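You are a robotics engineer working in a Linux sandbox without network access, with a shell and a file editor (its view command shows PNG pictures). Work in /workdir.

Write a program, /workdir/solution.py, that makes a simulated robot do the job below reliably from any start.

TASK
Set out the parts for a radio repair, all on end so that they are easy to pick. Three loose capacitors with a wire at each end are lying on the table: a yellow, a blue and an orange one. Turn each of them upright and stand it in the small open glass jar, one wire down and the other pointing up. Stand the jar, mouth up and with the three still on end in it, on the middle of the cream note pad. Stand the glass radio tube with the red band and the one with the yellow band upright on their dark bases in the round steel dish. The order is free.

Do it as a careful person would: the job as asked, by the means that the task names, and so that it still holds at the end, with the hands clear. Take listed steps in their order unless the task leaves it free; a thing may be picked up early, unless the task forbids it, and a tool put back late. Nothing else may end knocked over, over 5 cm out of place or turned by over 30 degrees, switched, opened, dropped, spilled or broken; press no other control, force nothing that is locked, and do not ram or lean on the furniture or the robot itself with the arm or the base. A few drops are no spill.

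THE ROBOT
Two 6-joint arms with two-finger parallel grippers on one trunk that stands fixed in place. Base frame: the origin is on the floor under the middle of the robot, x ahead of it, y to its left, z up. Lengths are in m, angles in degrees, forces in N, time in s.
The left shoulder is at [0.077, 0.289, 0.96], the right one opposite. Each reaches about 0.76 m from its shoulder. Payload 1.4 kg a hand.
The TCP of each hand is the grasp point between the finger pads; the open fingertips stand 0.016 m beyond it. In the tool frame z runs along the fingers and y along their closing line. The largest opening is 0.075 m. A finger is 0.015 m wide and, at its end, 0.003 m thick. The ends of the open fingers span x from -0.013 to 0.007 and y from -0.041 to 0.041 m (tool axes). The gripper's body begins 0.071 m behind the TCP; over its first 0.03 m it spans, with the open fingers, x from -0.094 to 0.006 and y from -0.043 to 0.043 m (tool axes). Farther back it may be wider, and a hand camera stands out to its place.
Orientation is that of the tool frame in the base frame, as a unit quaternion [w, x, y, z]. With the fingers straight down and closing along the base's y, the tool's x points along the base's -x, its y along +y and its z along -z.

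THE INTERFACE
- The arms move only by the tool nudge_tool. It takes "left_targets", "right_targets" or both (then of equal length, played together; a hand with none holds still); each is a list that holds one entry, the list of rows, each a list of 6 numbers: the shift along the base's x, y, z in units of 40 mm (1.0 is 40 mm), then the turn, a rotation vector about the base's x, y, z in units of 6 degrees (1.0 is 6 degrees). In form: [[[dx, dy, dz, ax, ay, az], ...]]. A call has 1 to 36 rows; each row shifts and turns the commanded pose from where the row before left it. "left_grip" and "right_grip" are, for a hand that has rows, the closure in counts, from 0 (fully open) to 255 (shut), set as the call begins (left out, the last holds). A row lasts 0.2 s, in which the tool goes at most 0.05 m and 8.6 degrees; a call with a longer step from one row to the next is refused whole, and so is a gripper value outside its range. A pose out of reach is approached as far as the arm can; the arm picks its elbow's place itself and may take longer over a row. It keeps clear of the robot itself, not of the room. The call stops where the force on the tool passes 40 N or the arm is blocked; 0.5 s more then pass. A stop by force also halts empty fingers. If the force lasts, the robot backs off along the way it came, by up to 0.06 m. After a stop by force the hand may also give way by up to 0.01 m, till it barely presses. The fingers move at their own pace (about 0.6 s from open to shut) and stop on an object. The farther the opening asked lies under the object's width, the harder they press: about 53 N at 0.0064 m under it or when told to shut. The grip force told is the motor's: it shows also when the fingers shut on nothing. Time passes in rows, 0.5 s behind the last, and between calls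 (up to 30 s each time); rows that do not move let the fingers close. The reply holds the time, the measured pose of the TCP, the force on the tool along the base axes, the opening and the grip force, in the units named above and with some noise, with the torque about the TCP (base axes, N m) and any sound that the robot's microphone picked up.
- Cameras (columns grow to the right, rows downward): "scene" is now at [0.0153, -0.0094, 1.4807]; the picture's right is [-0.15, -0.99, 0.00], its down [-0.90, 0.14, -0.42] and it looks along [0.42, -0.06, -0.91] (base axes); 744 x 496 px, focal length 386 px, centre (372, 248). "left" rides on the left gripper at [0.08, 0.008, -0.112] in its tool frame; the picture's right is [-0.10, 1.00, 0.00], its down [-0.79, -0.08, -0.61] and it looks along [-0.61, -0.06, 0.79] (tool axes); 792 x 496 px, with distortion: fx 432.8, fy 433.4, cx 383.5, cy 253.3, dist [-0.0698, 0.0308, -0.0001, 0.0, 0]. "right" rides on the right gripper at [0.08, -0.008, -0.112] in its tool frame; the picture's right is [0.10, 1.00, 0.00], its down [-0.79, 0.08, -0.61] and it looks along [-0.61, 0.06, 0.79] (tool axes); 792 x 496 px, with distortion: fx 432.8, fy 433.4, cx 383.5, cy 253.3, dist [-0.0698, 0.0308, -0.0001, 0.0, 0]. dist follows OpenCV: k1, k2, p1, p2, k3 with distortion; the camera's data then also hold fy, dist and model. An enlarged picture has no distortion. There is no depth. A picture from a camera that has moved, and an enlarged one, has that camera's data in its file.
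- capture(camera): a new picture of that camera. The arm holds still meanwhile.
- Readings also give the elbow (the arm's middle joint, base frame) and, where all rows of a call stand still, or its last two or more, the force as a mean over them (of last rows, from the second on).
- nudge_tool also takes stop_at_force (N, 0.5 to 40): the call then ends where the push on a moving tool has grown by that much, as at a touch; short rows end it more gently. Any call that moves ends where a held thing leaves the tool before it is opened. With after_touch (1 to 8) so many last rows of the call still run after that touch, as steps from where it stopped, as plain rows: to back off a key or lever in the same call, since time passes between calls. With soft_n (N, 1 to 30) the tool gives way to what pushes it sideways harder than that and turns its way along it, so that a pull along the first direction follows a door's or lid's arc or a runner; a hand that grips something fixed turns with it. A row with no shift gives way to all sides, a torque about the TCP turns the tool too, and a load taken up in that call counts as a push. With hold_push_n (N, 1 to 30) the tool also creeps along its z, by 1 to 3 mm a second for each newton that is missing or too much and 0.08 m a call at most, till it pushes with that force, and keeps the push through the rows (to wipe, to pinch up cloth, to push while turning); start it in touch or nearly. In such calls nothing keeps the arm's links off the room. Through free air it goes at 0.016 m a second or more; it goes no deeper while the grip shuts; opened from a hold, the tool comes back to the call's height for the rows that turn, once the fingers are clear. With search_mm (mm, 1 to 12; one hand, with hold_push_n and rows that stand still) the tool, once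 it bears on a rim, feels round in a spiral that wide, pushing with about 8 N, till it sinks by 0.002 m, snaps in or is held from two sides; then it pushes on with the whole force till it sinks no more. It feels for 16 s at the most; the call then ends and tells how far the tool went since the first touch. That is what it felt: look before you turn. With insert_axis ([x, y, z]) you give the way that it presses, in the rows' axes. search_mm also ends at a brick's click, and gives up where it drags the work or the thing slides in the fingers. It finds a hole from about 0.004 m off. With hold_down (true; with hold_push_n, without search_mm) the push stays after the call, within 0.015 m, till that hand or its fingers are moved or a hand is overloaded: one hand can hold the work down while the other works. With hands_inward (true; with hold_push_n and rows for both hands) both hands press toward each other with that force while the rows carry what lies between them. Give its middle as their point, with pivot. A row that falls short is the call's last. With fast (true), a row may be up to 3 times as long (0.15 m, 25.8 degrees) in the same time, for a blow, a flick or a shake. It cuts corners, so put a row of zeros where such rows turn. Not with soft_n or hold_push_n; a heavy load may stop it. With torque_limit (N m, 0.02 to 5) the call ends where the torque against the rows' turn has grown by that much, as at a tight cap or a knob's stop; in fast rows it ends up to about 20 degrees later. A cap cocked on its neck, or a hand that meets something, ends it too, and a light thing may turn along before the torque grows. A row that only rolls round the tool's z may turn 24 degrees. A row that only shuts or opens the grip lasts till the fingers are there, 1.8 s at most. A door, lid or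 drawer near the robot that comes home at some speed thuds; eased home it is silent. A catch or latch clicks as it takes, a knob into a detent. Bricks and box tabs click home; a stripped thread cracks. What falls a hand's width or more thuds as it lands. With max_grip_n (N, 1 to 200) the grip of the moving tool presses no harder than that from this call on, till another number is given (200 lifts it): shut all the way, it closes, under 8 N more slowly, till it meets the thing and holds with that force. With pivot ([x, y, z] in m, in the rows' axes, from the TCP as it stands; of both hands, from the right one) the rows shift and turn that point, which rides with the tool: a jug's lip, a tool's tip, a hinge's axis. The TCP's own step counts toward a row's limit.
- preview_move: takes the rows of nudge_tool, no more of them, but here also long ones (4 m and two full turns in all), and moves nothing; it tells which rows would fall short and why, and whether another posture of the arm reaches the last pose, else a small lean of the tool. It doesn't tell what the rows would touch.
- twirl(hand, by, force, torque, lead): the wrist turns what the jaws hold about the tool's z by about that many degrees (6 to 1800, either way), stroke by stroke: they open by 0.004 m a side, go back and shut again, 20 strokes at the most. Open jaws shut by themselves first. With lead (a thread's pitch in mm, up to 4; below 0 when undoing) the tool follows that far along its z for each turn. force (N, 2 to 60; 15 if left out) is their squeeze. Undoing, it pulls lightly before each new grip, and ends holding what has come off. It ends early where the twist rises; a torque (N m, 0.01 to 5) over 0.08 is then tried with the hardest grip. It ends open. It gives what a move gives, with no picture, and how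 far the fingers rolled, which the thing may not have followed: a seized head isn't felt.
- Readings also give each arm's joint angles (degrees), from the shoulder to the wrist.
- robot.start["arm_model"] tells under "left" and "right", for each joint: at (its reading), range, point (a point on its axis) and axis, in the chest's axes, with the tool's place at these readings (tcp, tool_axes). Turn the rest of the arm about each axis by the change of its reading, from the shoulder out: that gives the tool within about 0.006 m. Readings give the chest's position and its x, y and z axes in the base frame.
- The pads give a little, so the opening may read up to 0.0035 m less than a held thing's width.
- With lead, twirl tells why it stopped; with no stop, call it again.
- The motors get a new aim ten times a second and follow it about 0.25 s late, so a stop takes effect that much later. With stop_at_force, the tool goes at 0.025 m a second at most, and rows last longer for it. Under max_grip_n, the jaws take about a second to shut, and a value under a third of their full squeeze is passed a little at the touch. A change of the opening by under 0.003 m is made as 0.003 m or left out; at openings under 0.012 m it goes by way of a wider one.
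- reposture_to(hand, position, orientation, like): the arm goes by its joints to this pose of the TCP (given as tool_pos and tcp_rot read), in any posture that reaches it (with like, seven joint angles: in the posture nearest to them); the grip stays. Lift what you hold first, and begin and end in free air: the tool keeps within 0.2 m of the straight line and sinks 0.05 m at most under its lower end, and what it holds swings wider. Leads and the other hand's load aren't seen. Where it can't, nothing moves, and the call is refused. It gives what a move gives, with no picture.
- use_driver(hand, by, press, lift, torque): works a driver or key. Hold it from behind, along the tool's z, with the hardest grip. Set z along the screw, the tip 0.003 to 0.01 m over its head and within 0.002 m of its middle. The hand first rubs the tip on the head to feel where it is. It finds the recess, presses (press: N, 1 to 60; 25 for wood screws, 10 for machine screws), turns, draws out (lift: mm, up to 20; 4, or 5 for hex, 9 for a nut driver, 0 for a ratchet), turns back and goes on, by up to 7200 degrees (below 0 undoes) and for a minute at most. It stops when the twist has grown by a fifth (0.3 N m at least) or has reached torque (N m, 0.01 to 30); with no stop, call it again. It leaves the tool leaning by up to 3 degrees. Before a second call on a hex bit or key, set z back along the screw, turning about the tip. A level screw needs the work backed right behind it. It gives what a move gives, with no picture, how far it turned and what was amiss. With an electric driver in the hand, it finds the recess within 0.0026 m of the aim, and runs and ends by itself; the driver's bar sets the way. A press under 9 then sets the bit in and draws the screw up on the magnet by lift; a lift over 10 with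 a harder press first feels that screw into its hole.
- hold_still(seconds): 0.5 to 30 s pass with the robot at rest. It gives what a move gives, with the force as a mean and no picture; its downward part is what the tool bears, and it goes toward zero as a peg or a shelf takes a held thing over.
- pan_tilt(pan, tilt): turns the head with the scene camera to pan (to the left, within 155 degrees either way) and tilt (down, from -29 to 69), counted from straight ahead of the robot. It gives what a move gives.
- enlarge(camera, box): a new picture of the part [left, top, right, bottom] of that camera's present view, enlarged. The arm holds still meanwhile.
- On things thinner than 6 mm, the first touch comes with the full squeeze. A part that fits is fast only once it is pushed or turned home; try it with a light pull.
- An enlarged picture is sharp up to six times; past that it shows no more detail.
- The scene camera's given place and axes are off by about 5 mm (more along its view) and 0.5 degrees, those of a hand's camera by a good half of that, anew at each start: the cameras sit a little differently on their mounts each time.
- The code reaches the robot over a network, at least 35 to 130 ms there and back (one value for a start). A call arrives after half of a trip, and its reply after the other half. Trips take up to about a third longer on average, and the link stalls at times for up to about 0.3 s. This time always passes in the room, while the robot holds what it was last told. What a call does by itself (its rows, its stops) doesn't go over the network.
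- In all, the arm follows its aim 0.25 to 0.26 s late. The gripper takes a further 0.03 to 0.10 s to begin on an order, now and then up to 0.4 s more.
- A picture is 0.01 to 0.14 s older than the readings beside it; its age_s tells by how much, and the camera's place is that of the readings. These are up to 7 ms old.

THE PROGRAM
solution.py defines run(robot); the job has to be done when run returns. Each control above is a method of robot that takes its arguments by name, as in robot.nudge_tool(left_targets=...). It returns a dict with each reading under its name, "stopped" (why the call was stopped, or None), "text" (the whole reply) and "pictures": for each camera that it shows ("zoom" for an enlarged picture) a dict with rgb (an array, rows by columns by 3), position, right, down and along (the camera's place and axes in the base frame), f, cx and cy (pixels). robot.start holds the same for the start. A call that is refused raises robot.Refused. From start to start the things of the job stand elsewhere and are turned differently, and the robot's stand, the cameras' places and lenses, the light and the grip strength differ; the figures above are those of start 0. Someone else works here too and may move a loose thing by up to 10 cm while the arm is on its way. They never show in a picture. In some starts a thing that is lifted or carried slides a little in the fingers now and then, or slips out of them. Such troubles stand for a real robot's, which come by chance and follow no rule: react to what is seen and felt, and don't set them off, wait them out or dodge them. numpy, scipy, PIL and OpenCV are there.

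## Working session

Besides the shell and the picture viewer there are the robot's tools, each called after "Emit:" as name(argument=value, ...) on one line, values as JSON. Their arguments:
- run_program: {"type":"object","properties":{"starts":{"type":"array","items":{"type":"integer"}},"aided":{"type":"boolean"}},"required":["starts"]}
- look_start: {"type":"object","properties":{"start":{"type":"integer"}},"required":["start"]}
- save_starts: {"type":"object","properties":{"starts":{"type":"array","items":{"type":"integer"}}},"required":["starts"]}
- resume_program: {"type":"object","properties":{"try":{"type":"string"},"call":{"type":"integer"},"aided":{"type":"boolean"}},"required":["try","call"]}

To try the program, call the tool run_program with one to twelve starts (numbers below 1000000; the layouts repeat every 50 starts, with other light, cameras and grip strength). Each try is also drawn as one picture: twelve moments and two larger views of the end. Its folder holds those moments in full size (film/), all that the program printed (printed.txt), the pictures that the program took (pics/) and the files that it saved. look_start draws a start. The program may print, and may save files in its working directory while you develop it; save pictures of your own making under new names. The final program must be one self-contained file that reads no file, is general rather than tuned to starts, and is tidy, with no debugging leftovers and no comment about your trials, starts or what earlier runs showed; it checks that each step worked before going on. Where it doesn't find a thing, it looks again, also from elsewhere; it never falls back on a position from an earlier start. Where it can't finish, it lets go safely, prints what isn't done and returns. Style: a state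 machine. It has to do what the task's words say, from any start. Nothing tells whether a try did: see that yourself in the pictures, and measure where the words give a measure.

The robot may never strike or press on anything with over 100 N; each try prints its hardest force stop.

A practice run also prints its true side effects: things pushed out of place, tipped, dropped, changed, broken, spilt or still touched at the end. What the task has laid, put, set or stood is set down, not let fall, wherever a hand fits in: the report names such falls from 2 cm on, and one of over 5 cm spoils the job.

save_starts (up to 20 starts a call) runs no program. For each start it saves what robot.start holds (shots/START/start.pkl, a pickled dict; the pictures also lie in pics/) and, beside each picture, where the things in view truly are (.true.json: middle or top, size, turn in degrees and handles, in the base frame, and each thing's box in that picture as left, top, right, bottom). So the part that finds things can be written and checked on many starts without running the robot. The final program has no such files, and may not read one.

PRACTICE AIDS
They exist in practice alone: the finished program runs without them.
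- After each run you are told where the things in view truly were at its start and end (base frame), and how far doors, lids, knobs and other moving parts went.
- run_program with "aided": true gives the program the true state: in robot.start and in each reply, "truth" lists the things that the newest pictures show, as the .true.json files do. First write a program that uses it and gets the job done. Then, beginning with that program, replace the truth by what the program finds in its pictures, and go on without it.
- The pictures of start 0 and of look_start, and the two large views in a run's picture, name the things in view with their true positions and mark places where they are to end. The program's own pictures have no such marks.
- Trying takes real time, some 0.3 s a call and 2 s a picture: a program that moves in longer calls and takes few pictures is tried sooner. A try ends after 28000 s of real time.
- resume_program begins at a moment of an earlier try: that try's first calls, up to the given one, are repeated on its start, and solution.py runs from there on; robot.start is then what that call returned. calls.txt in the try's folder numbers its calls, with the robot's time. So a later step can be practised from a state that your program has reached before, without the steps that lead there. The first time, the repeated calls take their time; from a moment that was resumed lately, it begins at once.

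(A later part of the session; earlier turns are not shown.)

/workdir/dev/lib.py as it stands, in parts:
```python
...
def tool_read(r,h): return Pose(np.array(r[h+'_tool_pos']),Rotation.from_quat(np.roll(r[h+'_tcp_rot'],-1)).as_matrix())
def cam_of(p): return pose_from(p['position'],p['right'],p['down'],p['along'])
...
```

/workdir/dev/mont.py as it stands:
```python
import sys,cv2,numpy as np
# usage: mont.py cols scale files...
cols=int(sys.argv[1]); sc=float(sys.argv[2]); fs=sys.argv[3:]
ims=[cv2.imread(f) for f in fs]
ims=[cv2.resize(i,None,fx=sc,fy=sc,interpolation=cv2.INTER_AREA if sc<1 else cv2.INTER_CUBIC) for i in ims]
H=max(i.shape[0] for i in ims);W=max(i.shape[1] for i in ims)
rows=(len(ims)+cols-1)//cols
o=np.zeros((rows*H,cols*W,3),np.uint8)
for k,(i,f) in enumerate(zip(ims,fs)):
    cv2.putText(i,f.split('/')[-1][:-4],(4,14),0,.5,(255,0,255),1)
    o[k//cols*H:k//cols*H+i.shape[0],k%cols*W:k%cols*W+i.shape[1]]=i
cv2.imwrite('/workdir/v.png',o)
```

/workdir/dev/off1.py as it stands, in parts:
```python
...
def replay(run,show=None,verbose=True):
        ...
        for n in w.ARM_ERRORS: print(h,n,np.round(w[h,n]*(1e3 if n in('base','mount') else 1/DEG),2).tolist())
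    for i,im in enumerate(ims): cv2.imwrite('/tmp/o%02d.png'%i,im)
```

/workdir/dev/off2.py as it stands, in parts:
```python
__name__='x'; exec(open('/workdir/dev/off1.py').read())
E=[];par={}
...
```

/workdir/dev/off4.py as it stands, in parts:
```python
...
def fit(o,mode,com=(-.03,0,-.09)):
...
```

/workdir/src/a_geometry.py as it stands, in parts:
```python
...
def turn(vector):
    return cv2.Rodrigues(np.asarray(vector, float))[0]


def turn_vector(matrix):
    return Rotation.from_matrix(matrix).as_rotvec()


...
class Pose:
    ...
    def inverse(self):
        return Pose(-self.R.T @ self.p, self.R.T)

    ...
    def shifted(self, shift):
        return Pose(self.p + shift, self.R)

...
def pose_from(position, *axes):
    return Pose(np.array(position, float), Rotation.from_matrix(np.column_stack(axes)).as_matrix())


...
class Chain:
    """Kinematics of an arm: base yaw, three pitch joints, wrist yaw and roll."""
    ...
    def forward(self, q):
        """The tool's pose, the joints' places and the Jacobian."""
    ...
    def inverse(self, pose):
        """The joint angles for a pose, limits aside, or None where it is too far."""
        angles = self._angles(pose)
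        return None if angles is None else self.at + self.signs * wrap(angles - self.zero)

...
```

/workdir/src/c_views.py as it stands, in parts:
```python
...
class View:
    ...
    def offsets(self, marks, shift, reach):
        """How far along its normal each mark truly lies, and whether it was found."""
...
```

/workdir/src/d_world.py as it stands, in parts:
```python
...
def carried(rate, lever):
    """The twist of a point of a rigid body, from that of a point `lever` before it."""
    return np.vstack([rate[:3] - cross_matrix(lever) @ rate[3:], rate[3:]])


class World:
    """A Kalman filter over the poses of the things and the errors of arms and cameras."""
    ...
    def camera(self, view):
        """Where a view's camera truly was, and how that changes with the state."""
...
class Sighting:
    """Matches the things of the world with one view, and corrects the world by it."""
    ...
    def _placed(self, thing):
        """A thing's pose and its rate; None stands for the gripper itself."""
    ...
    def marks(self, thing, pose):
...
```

```bash
cd /workdir && cat > dev/off6.py <<'E'
exec(open('/workdir/dev/lib.py').read())
np.set_printoptions(precision=2)
OUT=pickle.load(open('/tmp/cams.pkl','rb'))
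def frames(ch,q):
    L=[Pose(np.zeros(3),np.eye(3))]
    for p,a,t in zip(ch.points,ch.axes,q-ch.at):
        r=turn(a*t); L.append(L[-1]@Pose(p-r@p,r))
    return L
def build(o):
    ch=Chain(o['model'],Pose(np.array([0,0,.96]),np.eye(3))); M=Pose(*o['mount']); D=o['D']; z=np.zeros(9)
    L0=frames(ch,np.array([0,0,0,0,90,0])*DEG)
    for it in range(3):
        cols={};b=[]
        for d in D:
            t,pts,J=ch.forward(d['q']+z[:6]); load=-carried(J,t.R@np.array([-.03,0,-.09]))[2]/.3; c=t.shifted(z[6:9])@M@Pose(o['m'][:3],np.eye(3))
            Jc=carried(J,c.p-t.p); W=np.linalg.inv(np.linalg.cholesky(d['C']+np.diag([.0002**2]*3+[.0005**2]*3)))
            e=np.r_[d['p']-c.p,turn_vector(d['R']@c.R.T)]+Jc@z[:6]+np.r_[z[6:9],0,0,0]; b.append(W@e); C={}
            for j in range(6):
                C['zero',j]=Jc[:,j]*[1,1,1,3,3,3][j]*DEG; C['g',j]=Jc[:,j]*load[j]*1*DEG; C['p',j]=Jc[:,j]*d['play'][j]*.1*DEG
                C['s',j]=Jc[:,j]*np.tanh(load[j]/.02)*.4*DEG; C['k',j]=Jc[:,j]*(d['q']-ch.at)[j]*.02
                C['mount',j]=np.kron(np.eye(2),c.R)[:,j]*(.0007 if j<3 else .006)
                C['pure',j]=np.r_[0,0,0,J[3:,j]]*2*DEG
                for k in range(6):
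                    if k!=j: C['x',j,k]=Jc[:,j]*(d['q']-ch.at)[k]*.02
            for j,(L,l0) in enumerate(zip(frames(ch,d['q']),L0)):
                A=L.R@l0.R.T
                for k in range(3):
                    C['t%d'%j,k]=np.r_[A[:,k],0,0,0]*.012
                    C['r%d'%j,k]=np.r_[np.cross(A[:,k],c.p-pts[min(j,5)]),A[:,k]]*1.5*DEG
            for k,v in C.items(): cols.setdefault(k,[]).append(W@v)
        cols={k:np.concatenate(v) for k,v in cols.items()}; b=np.concatenate(b)
        ks=[('zero',j) for j in range(6)]+[('t0',k) for k in range(3)]
        z=cost(cols,b,ks)[1]*np.r_[np.array([1,1,1,3,3,3])*DEG,[.012]*3]
    return cols,b
def cost(cols,b,ks):
    A=np.array([cols[k] for k in ks]).T; N=A.T@A+np.eye(len(ks)); z=np.linalg.solve(N,A.T@b)
    return ((b-A@z)**2).sum()+z@z+np.linalg.slogdet(N)[1],z
B=[build(o) for o in OUT]
base=[(n,j) for n in('zero','mount') for j in range(6)]+[('p',0),('p',5)]
for it in range(14):
    sc=sorted((sum(cost(c,b,base+[k])[0] for c,b in B),k) for k in B[0][0] if k not in base)
    base.append(sc[0][1]); print([(round(a),k) for a,k in sc[:4]],round(cost(*B[2],base)[0]))
Z=np.array([cost(c,b,base)[1] for c,b in B])
for k,z in zip(base,Z.T): print(k,'%.2f %.2f  start10 %.2f'%(z.mean(),z.std(),z[2]))
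E
python3 dev/off6.py
```

```text
[(7123, ('t0', 0)), (9462, ('t1', 0)), (10066, ('k', 2)), (10148, ('t3', 2))] 1199
[(6309, ('r0', 0)), (6327, ('r0', 1)), (6500, ('x', 1, 0)), (6544, ('x', 2, 0))] 1197
[(5898, ('r0', 1)), (5902, ('t4', 2)), (5914, ('t5', 0)), (5914, ('t4', 0))] 1140
[(5526, ('s', 3)), (5563, ('g', 3)), (5615, ('t5', 0)), (5615, ('t4', 0))] 1130
[(5264, ('t5', 0)), (5264, ('t4', 0)), (5328, ('s', 4)), (5375, ('r2', 2))] 868
[(5065, ('s', 4)), (5122, ('t4', 2)), (5145, ('k', 3)), (5146, ('p', 1))] 871
[(4898, ('t4', 2)), (4935, ('p', 3)), (4936, ('k', 3)), (4938, ('p', 2))] 756
[(4789, ('p', 1)), (4796, ('p', 2)), (4797, ('p', 3)), (4821, ('g', 3))] 757
[(4721, ('t0', 1)), (4737, ('g', 3)), (4748, ('k', 3)), (4754, ('g', 1))] 719
[(4665, ('x', 4, 0)), (4681, ('r5', 0)), (4692, ('r4', 0)), (4695, ('g', 3))] 624
[(4638, ('g', 3)), (4647, ('r5', 0)), (4654, ('r1', 1)), (4655, ('p', 3))] 614
[(4620, ('r5', 0)), (4626, ('r4', 0)), (4627, ('r1', 1)), (4628, ('g', 4))] 614
[(4610, ('g', 4)), (4610, ('r1', 1)), (4614, ('r4', 0)), (4616, ('r2', 2))] 613
[(4599, ('r1', 1)), (4603, ('r2', 2)), (4604, ('r4', 0)), (4607, ('s', 1))] 593
('zero', 0) 0.06 0.51  start10 -1.11
('zero', 1) 0.30 0.37  start10 1.84
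('zero', 2) -0.21 0.58  start10 -2.39
('zero', 3) -0.10 0.60  start10 0.57
('zero', 4) 0.16 0.61  start10 0.91
('zero', 5) 0.15 0.77  start10 0.48
('mount', 0) -0.05 0.34  start10 -0.25
('mount', 1) 0.28 0.85  start10 2.59
('mount', 2) 0.10 0.88  start10 -1.92
('mount', 3) 0.09 0.53  start10 0.30
('mount', 4) 0.02 0.40  start10 0.36
('mount', 5) 0.06 0.33  start10 0.32
('p', 0) -0.91 0.30  start10 -0.52
('p', 5) -0.58 0.41  start10 -0.85
('t0', 0) 0.02 0.76  start10 1.59
('r0', 0) -0.11 0.27  start10 -0.80
('r0', 1) -0.43 0.31  start10 -1.39
('s', 3) 0.20 0.23  start10 -0.68
('t5', 0) 0.16 0.42  start10 2.03
('s', 4) 0.28 0.26  start10 -0.10
('t4', 2) -0.22 0.28  start10 -1.34
('p', 1) -0.31 0.39  start10 -0.22
('t0', 1) -0.02 0.24  start10 -0.84
('x', 4, 0) -0.06 0.58  start10 -2.51
('g', 3) 0.29 0.62  start10 1.39
('r5', 0) -0.11 0.76  start10 0.49
('g', 4) 0.44 0.60  start10 0.81
('r1', 1) 0.49 0.53  start10 2.76
```

```bash
cd /workdir && cat > dev/off7.py <<'E'
src=open('/workdir/dev/off6.py').read().split("B=[build")[0]; exec(src)
c,b=build(OUT[2])
base=[(n,j) for n in('zero','mount') for j in range(6)]+[('p',0),('p',5),('t0',0),('t0',1),('t0',2)]
c2={k:v*(1 if k in base else 3) for k,v in c.items()}
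for j in range(6): c2['M',j]=c['mount',j]*20
for it in range(5):
    sc=sorted((cost(c2,b,base+[k])[0],k) for k in c2 if k not in base)
    base.append(sc[0][1]); print([(round(a),k) for a,k in sc[:6]],cost(c2,b,base)[1][-it-1:])
z=cost(c2,b,base)[1]; print((b-np.array([c2[k] for k in base]).T@z).reshape(-1,6))
s,log=pickle.load(open('runs/008_start10/log.pkl','rb')); S={}
for n,k,r in log:
    for t in r['truth']:
        if 'centre' in t: S.setdefault(t['name'],set()).add(tuple(t['centre']))
print({k:v for k,v in S.items() if len(v)>1})
print([(r['pictures']['left']['age_s']) for n,k,r in log if 'left' in r['pictures']])
last=None
for n,k,r in log:
    if n=='nudge_tool': last=r
    if 'left' in r['pictures']: print((tool_read(last,'left').inverse()@cam_of(r['pictures']['left'])).p*1e3,end=' ')
E
python3 dev/off7.py
```

```text
[(901, ('t4', 0)), (901, ('t5', 0)), (994, ('k', 0)), (1007, ('r2', 2)), (1010, ('t1', 0)), (1015, ('r4', 1))] [0.44]
[(778, ('r2', 2)), (805, ('r0', 0)), (822, ('x', 4, 0)), (851, ('t5', 2)), (851, ('t6', 2)), (857, ('x', 2, 3))] [0.41 0.25]
[(696, ('k', 3)), (701, ('g', 3)), (706, ('t4', 2)), (706, ('x', 2, 3)), (714, ('r0', 0)), (715, ('r4', 1))] [ 0.4   0.29 -0.23]
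[(609, ('r0', 0)), (641, ('p', 4)), (647, ('t1', 0)), (647, ('x', 1, 0)), (650, ('k', 0)), (653, ('x', 3, 2))] [ 0.51  0.26 -0.26  0.24]
[(569, ('k', 1)), (572, ('t1', 0)), (577, ('x', 3, 2)), (581, ('r4', 0)), (582, ('r4', 2)), (584, ('x', 3, 1))] [ 0.44  0.27 -0.45  0.25  0.28]
[[ 0.08  0.6   1.92  0.01 -0.32  1.08]
 [ 1.69  0.8  -1.16 -3.55 -4.43 -1.5 ]
 [ 0.26  0.21 -0.58 -2.84 -0.71 -2.11]
 [ 1.13  0.32  0.51 -2.23 -3.65  0.45]
 [ 2.25  1.53  0.78  3.33 10.14 -5.11]
 [-0.44  1.31 -0.41  0.54  3.96 -1.4 ]
 [-1.3  -0.42 -0.63  1.64 -1.   -2.78]
 [-1.91  0.93 -3.29  5.35  3.56 -0.33]
 [ 0.11 -0.72 -0.94 -0.22 -0.52 -2.51]
 [ 0.14  0.84 -3.59  1.37 -2.    1.66]
 [ 0.41  0.78  4.97 -0.88 -2.23  3.39]
 [ 3.55 -0.8  -0.42  1.13 -2.25  2.96]]
{}
[0.034, 0.022, 0.019, 0.021, 0.043, 0.023, 0.019, 0.026, 0.016, 0.028, 0.041, 0.035]
[  79.26    5.9  -111.97] [  81.77    7.49 -111.79] [  79.14    6.26 -111.54] [  80.72    7.26 -110.53] [  81.41    7.75 -110.08] [  79.05    6.19 -111.34] [  79.72    6.3  -112.7 ] [  79.45    6.7  -112.2 ] [  79.35    8.66 -112.72] [  80.57    6.4  -111.81] [  78.59    7.1  -111.79] [  80.85    6.53 -111.95] 
```

```bash
cd /workdir && cat > dev/off8.py <<'E'
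__name__='x'; exec(open('/workdir/dev/off1.py').read())
World.ARM_ERRORS['drift']=World.DRIFT=DEG*np.array([1.5,1.5,1.5,2.,2,2]); World.DRIFT_WAY=1e-3
om=Sighting.match
def match(self,things):
    r=om(self,things)
    if self.view.side=='left':
        o=[]
        for th in r[0]:
            if th is None: continue
            ms=self.marks(th,self._placed(th)[0]); N=[];O=[]
            for m in ms:
                a,f=self.view.offsets(m,np.zeros(2),5); N.append(np.c_[m.normals,np.full(len(a),m.feature.style!='line')][f]); O.append(a[f])
            o.append(th.name[:1]+th.kind[:1]+str(np.linalg.lstsq(np.vstack(N),np.concatenate(O),rcond=None)[0].round(1)))
        d=self.view.camera.inverse()@self.camera
        print(d.p*1e3,turn_vector(d.R)/DEG,*o)
    return r
Sighting.match=match
w,ims,_=replay('runs/008_start10',True,False)
for i,im in enumerate(ims): cv2.imwrite('/tmp/o%02d.png'%i,im)
E
python3 dev/off8.py; python3 -c "
import pickle
for k in (10,11):
  s,log=pickle.load(open('/workdir/runs/008_start%d/log.pkl'%k,'rb'));print(s['arm_model']['left'],s['chest position'],s['chest axes'],s['pictures']['left']['f'])"
```

```text
{'at': [-21.59, 5.93, 0.0, 101.54, 72.84, 90.68, -21.51], 'range': [[-148.0, 173.0], [-88.0, 118.0], [0.0, 0.0], [2.0, 175.0], [-88.0, 88.0], [2.0, 178.0], [-118.0, 118.0]], 'point': [[0.06, 0.3, -0.0409], [0.0786, 0.3073, 0.0], [0.0786, 0.3073, 0.0], [0.104, 0.3174, 0.2626], [0.338, 0.41, 0.2463], [0.3744, 0.4244, 0.172], [0.3373, 0.4102, 0.137]], 'axis': [[0.0, 0.0, -1.0], [-0.368, 0.9298, 0.0], [0.0, 0.0, 0.0], [-0.368, 0.9298, 0.0], [-0.368, 0.9298, 0.0], [0.9298, 0.368, -0.0056], [0.0095, -0.009, 0.9999]], 'slides': [False, False, False, False, False, False, False], 'tcp': [0.292, 0.4113, 0.0064], 'tool_axes': [[-1.0, -0.0015, 0.0095],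 [-0.0014, 1.0, 0.009], [-0.0095, 0.009, -0.9999]]} [0.0, -0.0, 0.96] [[1.0, -0.0002, 0.0], [0.0002, 1.0, 0.0], [0.0, 0.0, 1.0]] 432.8
{'at': [44.22, 17.09, 0.0, 87.41, 75.26, 89.48, 43.94], 'range': [[-148.0, 173.0], [-88.0, 118.0], [0.0, 0.0], [2.0, 175.0], [-88.0, 88.0], [2.0, 178.0], [-118.0, 118.0]], 'point': [[0.06, 0.3, -0.0409], [0.0743, 0.286, 0.0], [0.0743, 0.286, 0.0], [0.1299, 0.2319, 0.2523], [0.3107, 0.056, 0.2491], [0.3392, 0.0283, 0.1753], [0.3108, 0.0555, 0.1398]], 'axis': [[0.0, 0.0, -1.0], [0.6974, 0.7167, 0.0], [0.0, 0.0, 0.0], [0.6974, 0.7167, 0.0], [0.6974, 0.7167, 0.0], [0.7167, -0.6974, 0.0044], [0.0031, 0.0095, 1.0]], 'slides': [False, False, False, False, False, False, False], 'tcp': [0.2664, 0.0545, 0.009], 'tool_axes': [[-1.0, 0.0049, 0.0031], [0.0049, 0.9999, -0.0095], [-0.0031, -0.0095, -1.0]]} [0.0001, -0.0001, 0.9598] [[1.0, -0.0002, 0.0], [0.0002, 1.0, 0.0], [0.0, 0.0, 1.0]] 432.8Traceback (most recent call last):
  File "/workdir/dev/off8.py", line 18, in <module>
    w,ims,_=replay('runs/008_start10',True,False)
            ~~~~~~^^^^^^^^^^^^^^^^^^^^^^^^^^^^^^^
  File "<string>", line 19, in replay
  File "/workdir/dev/off8.py", line 13, in match
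    o.append(th.name[:1]+th.kind[:1]+str(np.linalg.lstsq(np.vstack(N),np.concatenate(O),rcond=None)[0].round(1)))
                                                         ~~~~~~~~~^^^
    return _nx.concatenate(arrs, 0, dtype=dtype, casting=casting)
           ~~~~~~~~~~~~~~~^^^^^^^^^^^^^^^^^^^^^^^^^^^^^^^^^^^^^^^
ValueError: need at least one array to concatenate
```

```bash
cd /workdir && sed -i "s/            o.append(th.name/            if N: o.append(th.name/" dev/off8.py && python3 dev/off8.py;  python3 dev/mont.py 2 1 /tmp/o0{3,6,9}.png /tmp/o12.png
```

```text
[ 9.2  0.1 -4. ] [ 2.7  1.3 -2. ] bc[0.2 0.1 0.1] oc[-0.4 -0.   0.2] yc[-0.   0.6  0.1] jj[-0.1 -0.5  0. ] tt[ 0.2  0.  -0.6]
[ 1.7 11.9  8. ] [ 1.1  3.6 -0.5] bc[0.2 0.  0.1] yc[-0.2  0.1  0.1] jj[ 0.1 -0.2  0. ]
[ 4.7  2.1 -7.7] [ 2.3  1.5 -3.4] bc[0.1 0.3 0.3] oc[-0.3 -0.1  0.1] yc[-0.2  0.7  0.1] jj[ 0.4 -0.6  0. ] tt[ 0.3 -0.1 -0.6] tt[ 0.   0.4 -0.3]
[-4.2 10.1 -2.5] [ 0.6  3.5 -2.2] bc[-0.2  0.2  0.1] oc[ 0.3 -0.3  0.3] yc[-0.5 -0.1  0.2] jj[ 0.1 -0.2  0. ] tt[-0.2  2.4 -2.2]
[ 1.6 15.3  4.2] [ 1.8  5.  -3.1] oc[ 0.1 -0.3  0.3] yc[-0.2  0.   0.2] jj[-0.2  0.1  0. ]
[ 8.3 -0.7 -9.2] [ 2.8  1.4 -3.4] bc[0.1 0.1 0.3] oc[ 0.  -0.   0.1] yc[0.1 0.1 0.1] tt[-0.1 -0.1 -0.5] tt[ 0.1 -0.  -0.2] dd[-0.2  0.4 -0.4]
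[ 8.8 -6.5  2.8] [2.4 1.4 0.6] bc[0.1 0.1 0. ] oc[-0.1 -0.1  0. ] yc[ 0.1  0.3 -0.1] jj[-0.2 -0.6  0. ] tt[-0.   0.1  0. ] dd[ 1.9  0.7 -0.4]
[11.3 -8.3  4.5] [2.2 1.7 1.8] bc[-0.2 -0.5 -0.6] oc[-0.1  0.1 -0.1] yc[ 0.1  0.1 -0.4] jj[ 0.1 -1.   0. ] tt[0.2 0.8 0.7]
[-1.5 -7.8  2.1] [ 0.5 -1.6 -2.5] bc[ 0.3 -0.5  0.1] oc[-0.1  0.3  0.2] yc[ 0.4 -0.   0.3] jj[-0.1  0.1  0. ] tt[0.6 0.1 0.2]
[12.9  1.3  4.2] [2.2 2.2 0.9] bc[-0.4  0.8 -0.2] oc[-0.   0.2  0. ] yc[-0.1  0.2 -0.3] jj[ 1.5 -0.7  0. ] tt[-0.5  0.5 -0. ] tt[-0.   0.2 -0.2] np[ 0.3 -0.   0.1]
[ 5.3 -8.2 -7.4] [ 2.8 -0.5 -2.9] oc[0.  0.2 0.3] jj[ 0.2 -0.5  0. ] tt[-0.4 -0.3 -0.4] tt[-2.4 -0.2 -2.6]
[6.1 8.5 5.9] [ 1.9  3.6 -0.1] oc[0.1 0.3 0.2] yc[-0.2  0.1  0. ] tt[ 0.4 -0.5 -0.5] tt[-0.5  0.5 -0.2] np[ 0.1 -0.2  0.2]
```

View /workdir/v.png

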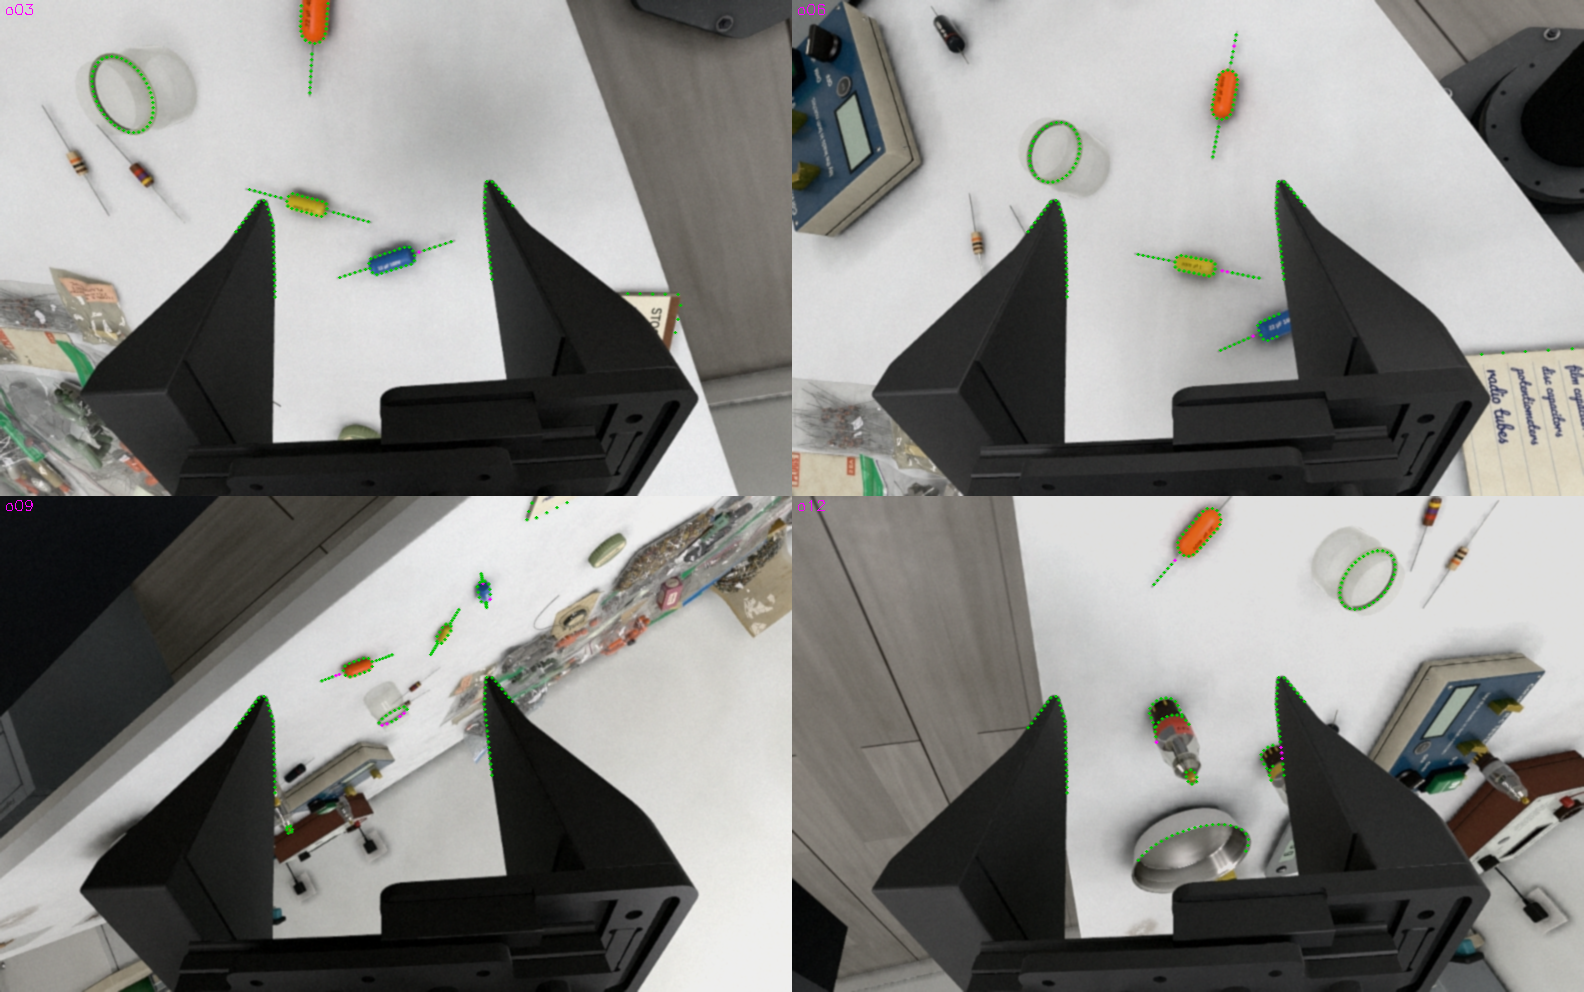

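```bash
cd /workdir && cat > dev/t3.py <<'E'
exec(open('/workdir/dev/lib.py').read())
np.set_printoptions(precision=2)
OUT=pickle.load(open('/tmp/cams.pkl','rb'))
s,log=pickle.load(open('runs/008_start10/log.pkl','rb'))
c=Chain(s['arm_model']['left'],pose_from(s['chest position'],*s['chest axes']))
for n,k,r in log[:12]:
    if n=='nudge_tool':
        q=np.radians(r['left_joint angles'])[c.moving]; T=tool_read(r,'left'); print((c.forward(q)[0].p-T.p)*1e3,(c.inverse(T)-q)/DEG)
print(s['left_joint angles'],s['left_tool_pos'],s['left_tcp_rot'])
m=tool_read(s,'left').inverse()@cam_of(s['pictures']['left']); print(m.p*1e3,turn_vector(m.R)/DEG)
exec(open('/workdir/dev/off4.py').read().split("if __name__")[0])
for o in OUT:
    cst,z,_=fit(o,'gsp'); ch=Chain(o['model'],Pose(np.array([0,0,.96]),np.eye(3)))
    t,_,J=ch.forward(o['q0']); load=-carried(J,t.R@np.array([-.03,0,-.09]))[2]/.3
    dq=z[:6]+z[15:21]*load+z[27:33]*np.tanh(load/.02)
    print(o['run'][9:].ljust(8),o['h'].ljust(5),round(cst),(o['q0'][0]/DEG).round(),'dq',dq/DEG,'base',z[6:9]*1e3,'Jdq',J[:3]@dq*1e3,'sum',(J[:3]@dq+z[6:9])*1e3)
E
python3 dev/t3.py
```

```text
[ 0.12 -0.38 -0.21] [-0.08  0.04 -0.1   0.05  0.    0.05]
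[-0.2   0.18 -0.74] [ 0.02  0.01 -0.18  0.16 -0.04  0.05]
[-0.05  0.23 -0.07] [ 0.02 -0.06  0.09 -0.11  0.02  0.04]
[-0.47 -0.22 -0.22] [-0.07 -0.04  0.06 -0.13 -0.07  0.02]
[-0.18  0.08  0.04] [ 0.01  0.    0.   -0.05 -0.   -0.07]
[-0.08 -0.25  0.01] [-0.01 -0.   -0.03  0.05  0.08  0.02]
[-21.6, 5.9, 0.0, 101.5, 72.8, 90.7, -21.5] [0.2922, 0.4112, 0.9665] [-0.004, -0.001, 1.0, 0.005]
[  80.29    6.48 -112.1 ] [-28.32 -31.35  91.92]
start1   left  173 31.0 dq [ 0.09  0.6  -0.6  -0.05  0.48  0.68] base [-1.03  1.46  2.51] Jdq [ 2.93 -1.15 -0.96] sum [1.89 0.31 1.55]
start1   right 115 29.0 dq [ 0.05  0.46 -0.13 -2.31  0.68  0.53] base [-9.18 -0.44  2.34] Jdq [10.01  3.92 -3.49] sum [ 0.83  3.49 -1.14]
start10  left  896 -22.0 dq [-1.02  0.98 -1.41  5.44 -0.81  1.27] base [1.41 3.3  0.46] Jdq [-16.33  -5.05   4.82] sum [-14.92  -1.75   5.28]
start10  right 227 6.0 dq [-0.84 -0.21  0.64 -1.75 -1.75 -1.12] base [-5.44  0.5   2.22] Jdq [ 4.5   0.46 -2.47] sum [-0.94  0.96 -0.25]
start11  left  225 44.0 dq [-0.27  0.57  0.71 -0.27  1.24  5.2 ] base [-3.91 -0.24  4.27] Jdq [ 2.35  0.77 -6.53] sum [-1.55  0.53 -2.27]
start11  right 226 17.0 dq [ 0.84  0.11  0.58  3.04  1.76 -0.37] base [14.85 -0.31  1.27] Jdq [-14.57  -5.42  -0.93] sum [ 0.28 -5.73  0.35]
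start14  left  218 -29.0 dq [-0.16 -0.11 -0.31  1.63 -0.52 -4.64] base [ 6.95 -2.49 -0.99] Jdq [-4.78  0.04  2.49] sum [ 2.16 -2.45  1.5 ]
start14  right 235 17.0 dq [-0.44 -0.25  0.25  0.52  1.23  2.88] base [ 0.29  2.75 -0.95] Jdq [-1.37 -4.32  0.36] sum [-1.09 -1.57 -0.59]
start18  left  173 -20.0 dq [ 0.07  0.05 -0.03  1.19  0.86 -1.77] base [ 4.41  1.25 -2.76] Jdq [-5.3   1.77  1.06] sum [-0.89  3.02 -1.7 ]
start18  right 199 6.0 dq [-0.38  0.4  -0.15 -1.21 -0.76  1.86] base [-4.2  -2.29  3.01] Jdq [ 6.02  2.74 -1.76] sum [1.82 0.45 1.25]
start2   left  195 34.0 dq [-0.33 -0.68 -0.3   1.58 -0.61 -0.7 ] base [ 5.26  1.5  -5.8 ] Jdq [-4.39  3.6   6.01] sum [0.87 5.1  0.21]
start2   right 194 28.0 dq [ 0.51 -0.09  0.1   0.11  2.33  3.07] base [ 1.33 -0.68 -0.11] Jdq [ 1.02 -1.93 -0.76] sum [ 2.35 -2.61 -0.87]
start21  left  225 31.0 dq [-0.21  0.51  0.42 -3.02 -0.33 -1.54] base [-8.17  0.44  7.03] Jdq [ 9.89 -4.59 -5.98] sum [ 1.72 -4.15  1.05]
start21  right 215 40.0 dq [-0.17 -0.23  0.42  0.42  0.65 -3.2 ] base [4.77 3.54 0.92] Jdq [-0.86 -6.77 -0.64] sum [ 3.92 -3.23  0.28]
start26  left  201 -24.0 dq [-0.6  -0.06 -0.73 -2.66 -0.88  3.52] base [-17.59   3.24  -0.09] Jdq [12.93  3.23  0.79] sum [-4.67  6.47  0.7 ]
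start26  right 168 18.0 dq [ 0.08 -0.3   0.55  2.54  0.98 -0.39] base [12.56  3.39 -2.29] Jdq [-11.65  -6.68   1.  ] sum [ 0.91 -3.29 -1.29]
start27  left  222 34.0 dq [ 0.16  0.12 -0.14 -2.89  1.94 -0.33] base [-12.31  -2.89   0.32] Jdq [13.1  -2.95 -2.86] sum [ 0.78 -5.84 -2.54]
start27  right 246 26.0 dq [-0.05 -0.22  0.63 -0.56  1.57  0.89] base [-0.94  0.34  1.98] Jdq [ 2.02 -3.69 -2.34] sum [ 1.07 -3.35 -0.37]
start6   left  201 -32.0 dq [ 0.19  0.06  1.03 -4.57  0.5   0.04] base [-14.85  -1.32   8.49] Jdq [12.12  8.22 -6.82] sum [-2.72  6.9   1.67]
start6   right 226 29.0 dq [ 0.3  -0.31  0.04 -0.65  1.94  2.18] base [-3.93  1.62 -0.25] Jdq [ 4.09 -0.77  0.15] sum [ 0.16  0.85 -0.1 ]
start7   left  223 33.0 dq [-1.15  0.11  1.26 -0.47 -3.03 -2.42] base [4.51 1.25 2.81] Jdq [-3.63  1.48 -4.39] sum [ 0.88  2.72 -1.58]
start7   right 170 27.0 dq [ 0.16  0.18 -0.48  0.11  1.51  2.3 ] base [-2.02  0.76  0.42] Jdq [ 2.82 -0.85  0.51] sum [ 0.8  -0.09  0.93]
start8   left  177 -31.0 dq [ 0.63 -0.05  0.5   1.97  2.34  0.1 ] base [11.03 -1.07  0.25] Jdq [-10.56  -1.83   0.56] sum [ 0.47 -2.91  0.81]
start8   right 295 30.0 dq [-0.95  0.88 -0.39 -1.71 -2.2  -1.75] base [-6.82 -1.93  4.  ] Jdq [ 7.42  4.63 -3.03] sum [0.6  2.7  0.97]
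```

```bash
cd /workdir && cat > dev/t4.py <<'E'
exec(open('/workdir/dev/off4.py').read().split("if __name__")[0])
import matplotlib; matplotlib.use('Agg'); import matplotlib.pyplot as plt
fig,ax=plt.subplots(6,8,figsize=(20,13))
for i,o in enumerate(OUT):
    ch=Chain(o['model'],Pose(np.array([0,0,.96]),np.eye(3))); M=Pose(*o['mount']); D=o['D']; n=len(D)
    sig=np.r_[DEG*np.array([1,1,1,3,3,3]),np.full(3,.015),np.full(3,.0007),np.full(3,.006),np.full(6,.1*DEG),np.full(2*n,1*DEG)]
    z0=np.zeros(len(sig)); z0[9:12]=o['m'][:3]; z=z0.copy()
    for it in range(3):
        A=[];b=[]
        for k,d in enumerate(D):
            t,_,J=ch.forward(d['q']); d['load']=-carried(J,t.R@np.array([-.03,0,-.09]))[2]/.3
            B=np.hstack([np.eye(6),np.zeros((6,9)),np.diag(d['play']),np.zeros((6,2*n))]); B[3,21+k]=1; B[4,21+n+k]=1
            t,_,J=ch.forward(d['q']+B@z); t=t.shifted(z[6:9]); c=t@M@Pose(z[9:12],turn(z[12:15]))
            H=carried(J,c.p-t.p)@B; H[:3,6:9]=np.eye(3); H[:,9:15]=np.kron(np.eye(2),c.R)
            e=np.r_[d['p']-c.p,turn_vector(d['R']@c.R.T)]; W=np.linalg.inv(np.linalg.cholesky(d['C']+np.diag([.0002**2]*3+[.0005**2]*3)))
            A.append(W@H); b.append(W@e)
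        A=np.vstack(A)*sig; b=np.concatenate(b); N=A.T@A+np.eye(len(z)); z=z+sig*np.linalg.solve(N,A.T@b-(z-z0)/sig)
    for j in(3,4):
        a=ax.flat[2*i+j-3]; a.scatter([d['load'][j] for d in D],z[21+(j-3)*n:21+(j-2)*n]/DEG,c=[d['play'][j] for d in D],cmap='coolwarm',vmin=-1,vmax=1); a.set_ylim(-1.2,1.2); a.set_title('%s %s J%d chi %.0f'%(o['run'][14:],o['h'],j+1,b@b),fontsize=10); a.grid()
plt.tight_layout(); plt.savefig('v.png',dpi=75)
E
python3 dev/t4.py
```

```text
Traceback (most recent call last):
  File "/workdir/dev/t4.py", line 2, in <module>
    import matplotlib; matplotlib.use('Agg'); import matplotlib.pyplot as plt
    ^^^^^^^^^^^^^^^^^
ModuleNotFoundError: No module named 'matplotlib'
```

View /workdir/v.png

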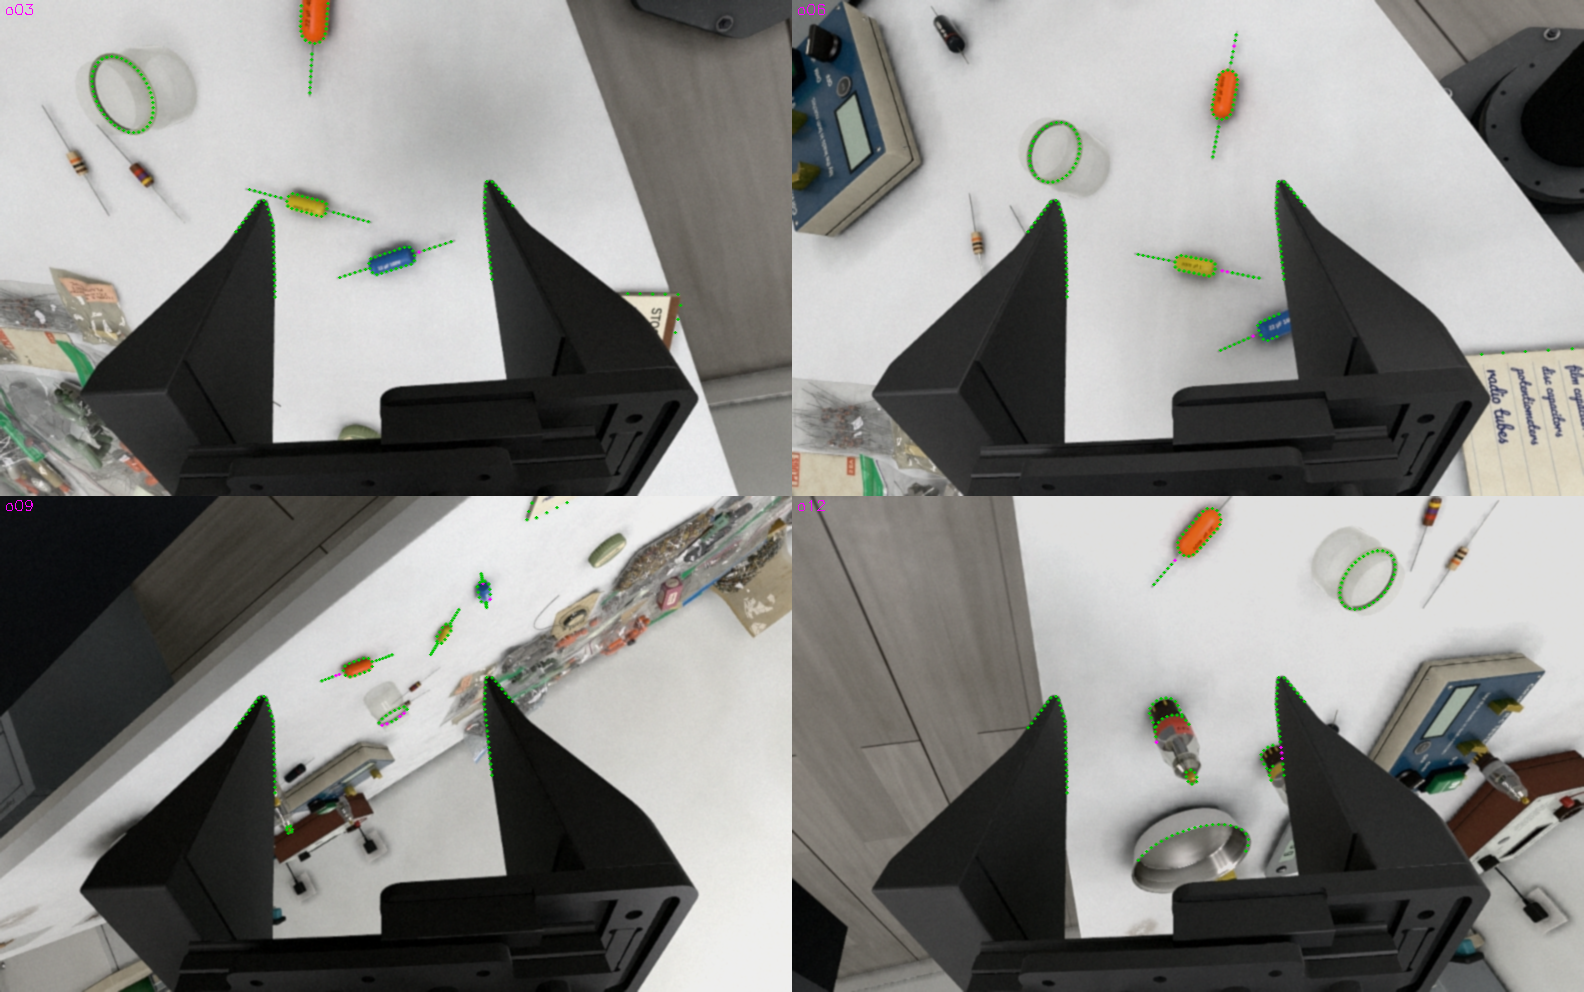

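```bash
cd /workdir && python3 - <<'E'
s=open('dev/t4.py').read()
s=s.replace("import matplotlib; matplotlib.use('Agg'); import matplotlib.pyplot as plt\nfig,ax=plt.subplots(6,8,figsize=(20,13))\n","")
s=s[:s.index("    for j in(3,4)")]+'''    if i in(2,4,5,13,23):
        print(o['run'][14:],o['h'],'chi',round(b@b),z[:6]/DEG,z[6:9]*1e3)
        for j in(3,4):
            L=np.array([d['load'][j] for d in D]); k=np.argsort(L); print('  load',L[k]); print('  err ',z[21+(j-3)*n:21+(j-2)*n][k]/DEG)
        if i==2: print(b.reshape(-1,6))
'''
open('dev/t4.py','w').write(s)
E
python3 dev/t4.py
```

```text
10 left chi 49 [-0.83  0.14  0.15  2.98 -0.62  1.64] [ 7.33  2.03 -3.23]
  load [-0.01  0.03  0.05  0.06  0.07  0.09  0.11  0.12  0.14  0.15  0.22  0.28]
  err  [ 0.64 -0.37 -0.66  1.76 -0.43 -0.12 -0.08 -0.31  0.21 -0.4   0.04  0.03]
  load [-0.16 -0.16 -0.12 -0.06 -0.05  0.    0.04  0.06  0.08  0.09  0.2   0.21]
  err  [ 0.23 -0.04 -0.1   0.12 -0.06 -0.11  0.17  0.09 -0.04 -0.08 -0.31  0.08]
[[-1.    0.08  0.91  0.21 -0.29 -0.25]
 [ 0.    1.14  1.22 -0.53 -0.17  0.64]
 [-0.29  0.02  0.95 -0.12 -0.04  0.09]
 [-0.67 -1.    2.34  0.39 -0.24  0.01]
 [-0.51  0.44 -2.85 -0.65  0.69  0.19]
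 [ 0.44  0.33  0.91 -0.35  0.05  0.17]
 [-1.38 -0.06 -1.82  1.27 -0.14 -0.86]
 [ 0.02 -0.26 -1.71 -1.79  0.19  1.18]
 [-1.02 -0.79  0.21 -0.05  0.03  0.04]
 [ 1.34  0.45 -0.91  1.14 -0.27 -0.91]
 [-0.56 -0.17  0.08  0.23 -0.13 -0.14]
 [ 0.6  -0.97 -0.6  -0.51  0.45  0.66]]
11 left chi 30 [-0.5   0.59  0.42 -0.47  0.74  5.11] [-6.03 -0.43  6.02]
  load [-0.03 -0.02  0.02  0.04  0.04  0.05  0.09  0.19  0.2   0.2   0.28  0.3 ]
  err  [-0.21 -0.04  0.05 -0.05  0.01 -0.   -0.29  0.22 -0.23 -0.05  0.03  0.52]
  load [-0.21 -0.21 -0.15 -0.13 -0.11 -0.05 -0.02 -0.02 -0.01  0.    0.04  0.12]
  err  [-0.37 -0.31 -0.14  0.06  0.03  0.25 -0.47  0.05  0.16  0.21  0.34  0.28]
11 right chi 32 [ 0.6   0.22  0.38  2.99  1.6  -0.7 ] [12.77  0.92  0.18]
  load [-0.1  -0.08 -0.07 -0.02 -0.01  0.03  0.04  0.07  0.12  0.24  0.24  0.27]
  err  [-0.6  -0.23 -0.24  0.25  0.13  0.33  0.19  0.1   0.01  0.21 -0.08  0.25]
  load [-0.21 -0.19 -0.12 -0.1  -0.09 -0.07 -0.04 -0.03 -0.02  0.    0.02  0.03]
  err  [-0.09 -0.35 -0.04 -0.19 -0.07  0.04  0.13 -0.23  0.11  0.07  0.48  0.32]
21 right chi 22 [-0.17  0.14  0.61  0.36  0.82 -3.41] [3.51 4.48 2.77]
  load [-0.13 -0.1  -0.02 -0.01  0.02  0.04  0.04  0.05  0.06  0.1   0.23  0.24]
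  err  [-0.72  0.06 -0.29 -0.19 -0.19 -0.18  0.27  0.11  0.3   0.32  0.25  0.3 ]
  load [-0.18 -0.08 -0.07 -0.05  0.    0.    0.02  0.11  0.11  0.15  0.2   0.21]
  err  [-0.22  0.08 -0.14 -0.15 -0.08 -0.18  0.02  0.17  0.1   0.13  0.17  0.19]
8 right chi 61 [-0.88  1.04  0.15 -2.41 -1.8  -1.9 ] [-8.86 -1.    7.61]
  load [-0.08 -0.03  0.05  0.06  0.07  0.09  0.09  0.1   0.11  0.11  0.13  0.26]
  err  [-0.61 -0.29  0.14 -0.25  0.42  0.48 -0.02 -0.17  0.04 -0.03  0.02  0.01]
  load [-0.11 -0.09  0.    0.01  0.04  0.08  0.08  0.08  0.11  0.14  0.21  0.21]
  err  [-0.06 -0.41 -0.11  0.08  0.02 -0.02  0.23  0.22 -0.2   0.05  0.16 -0.16]
```

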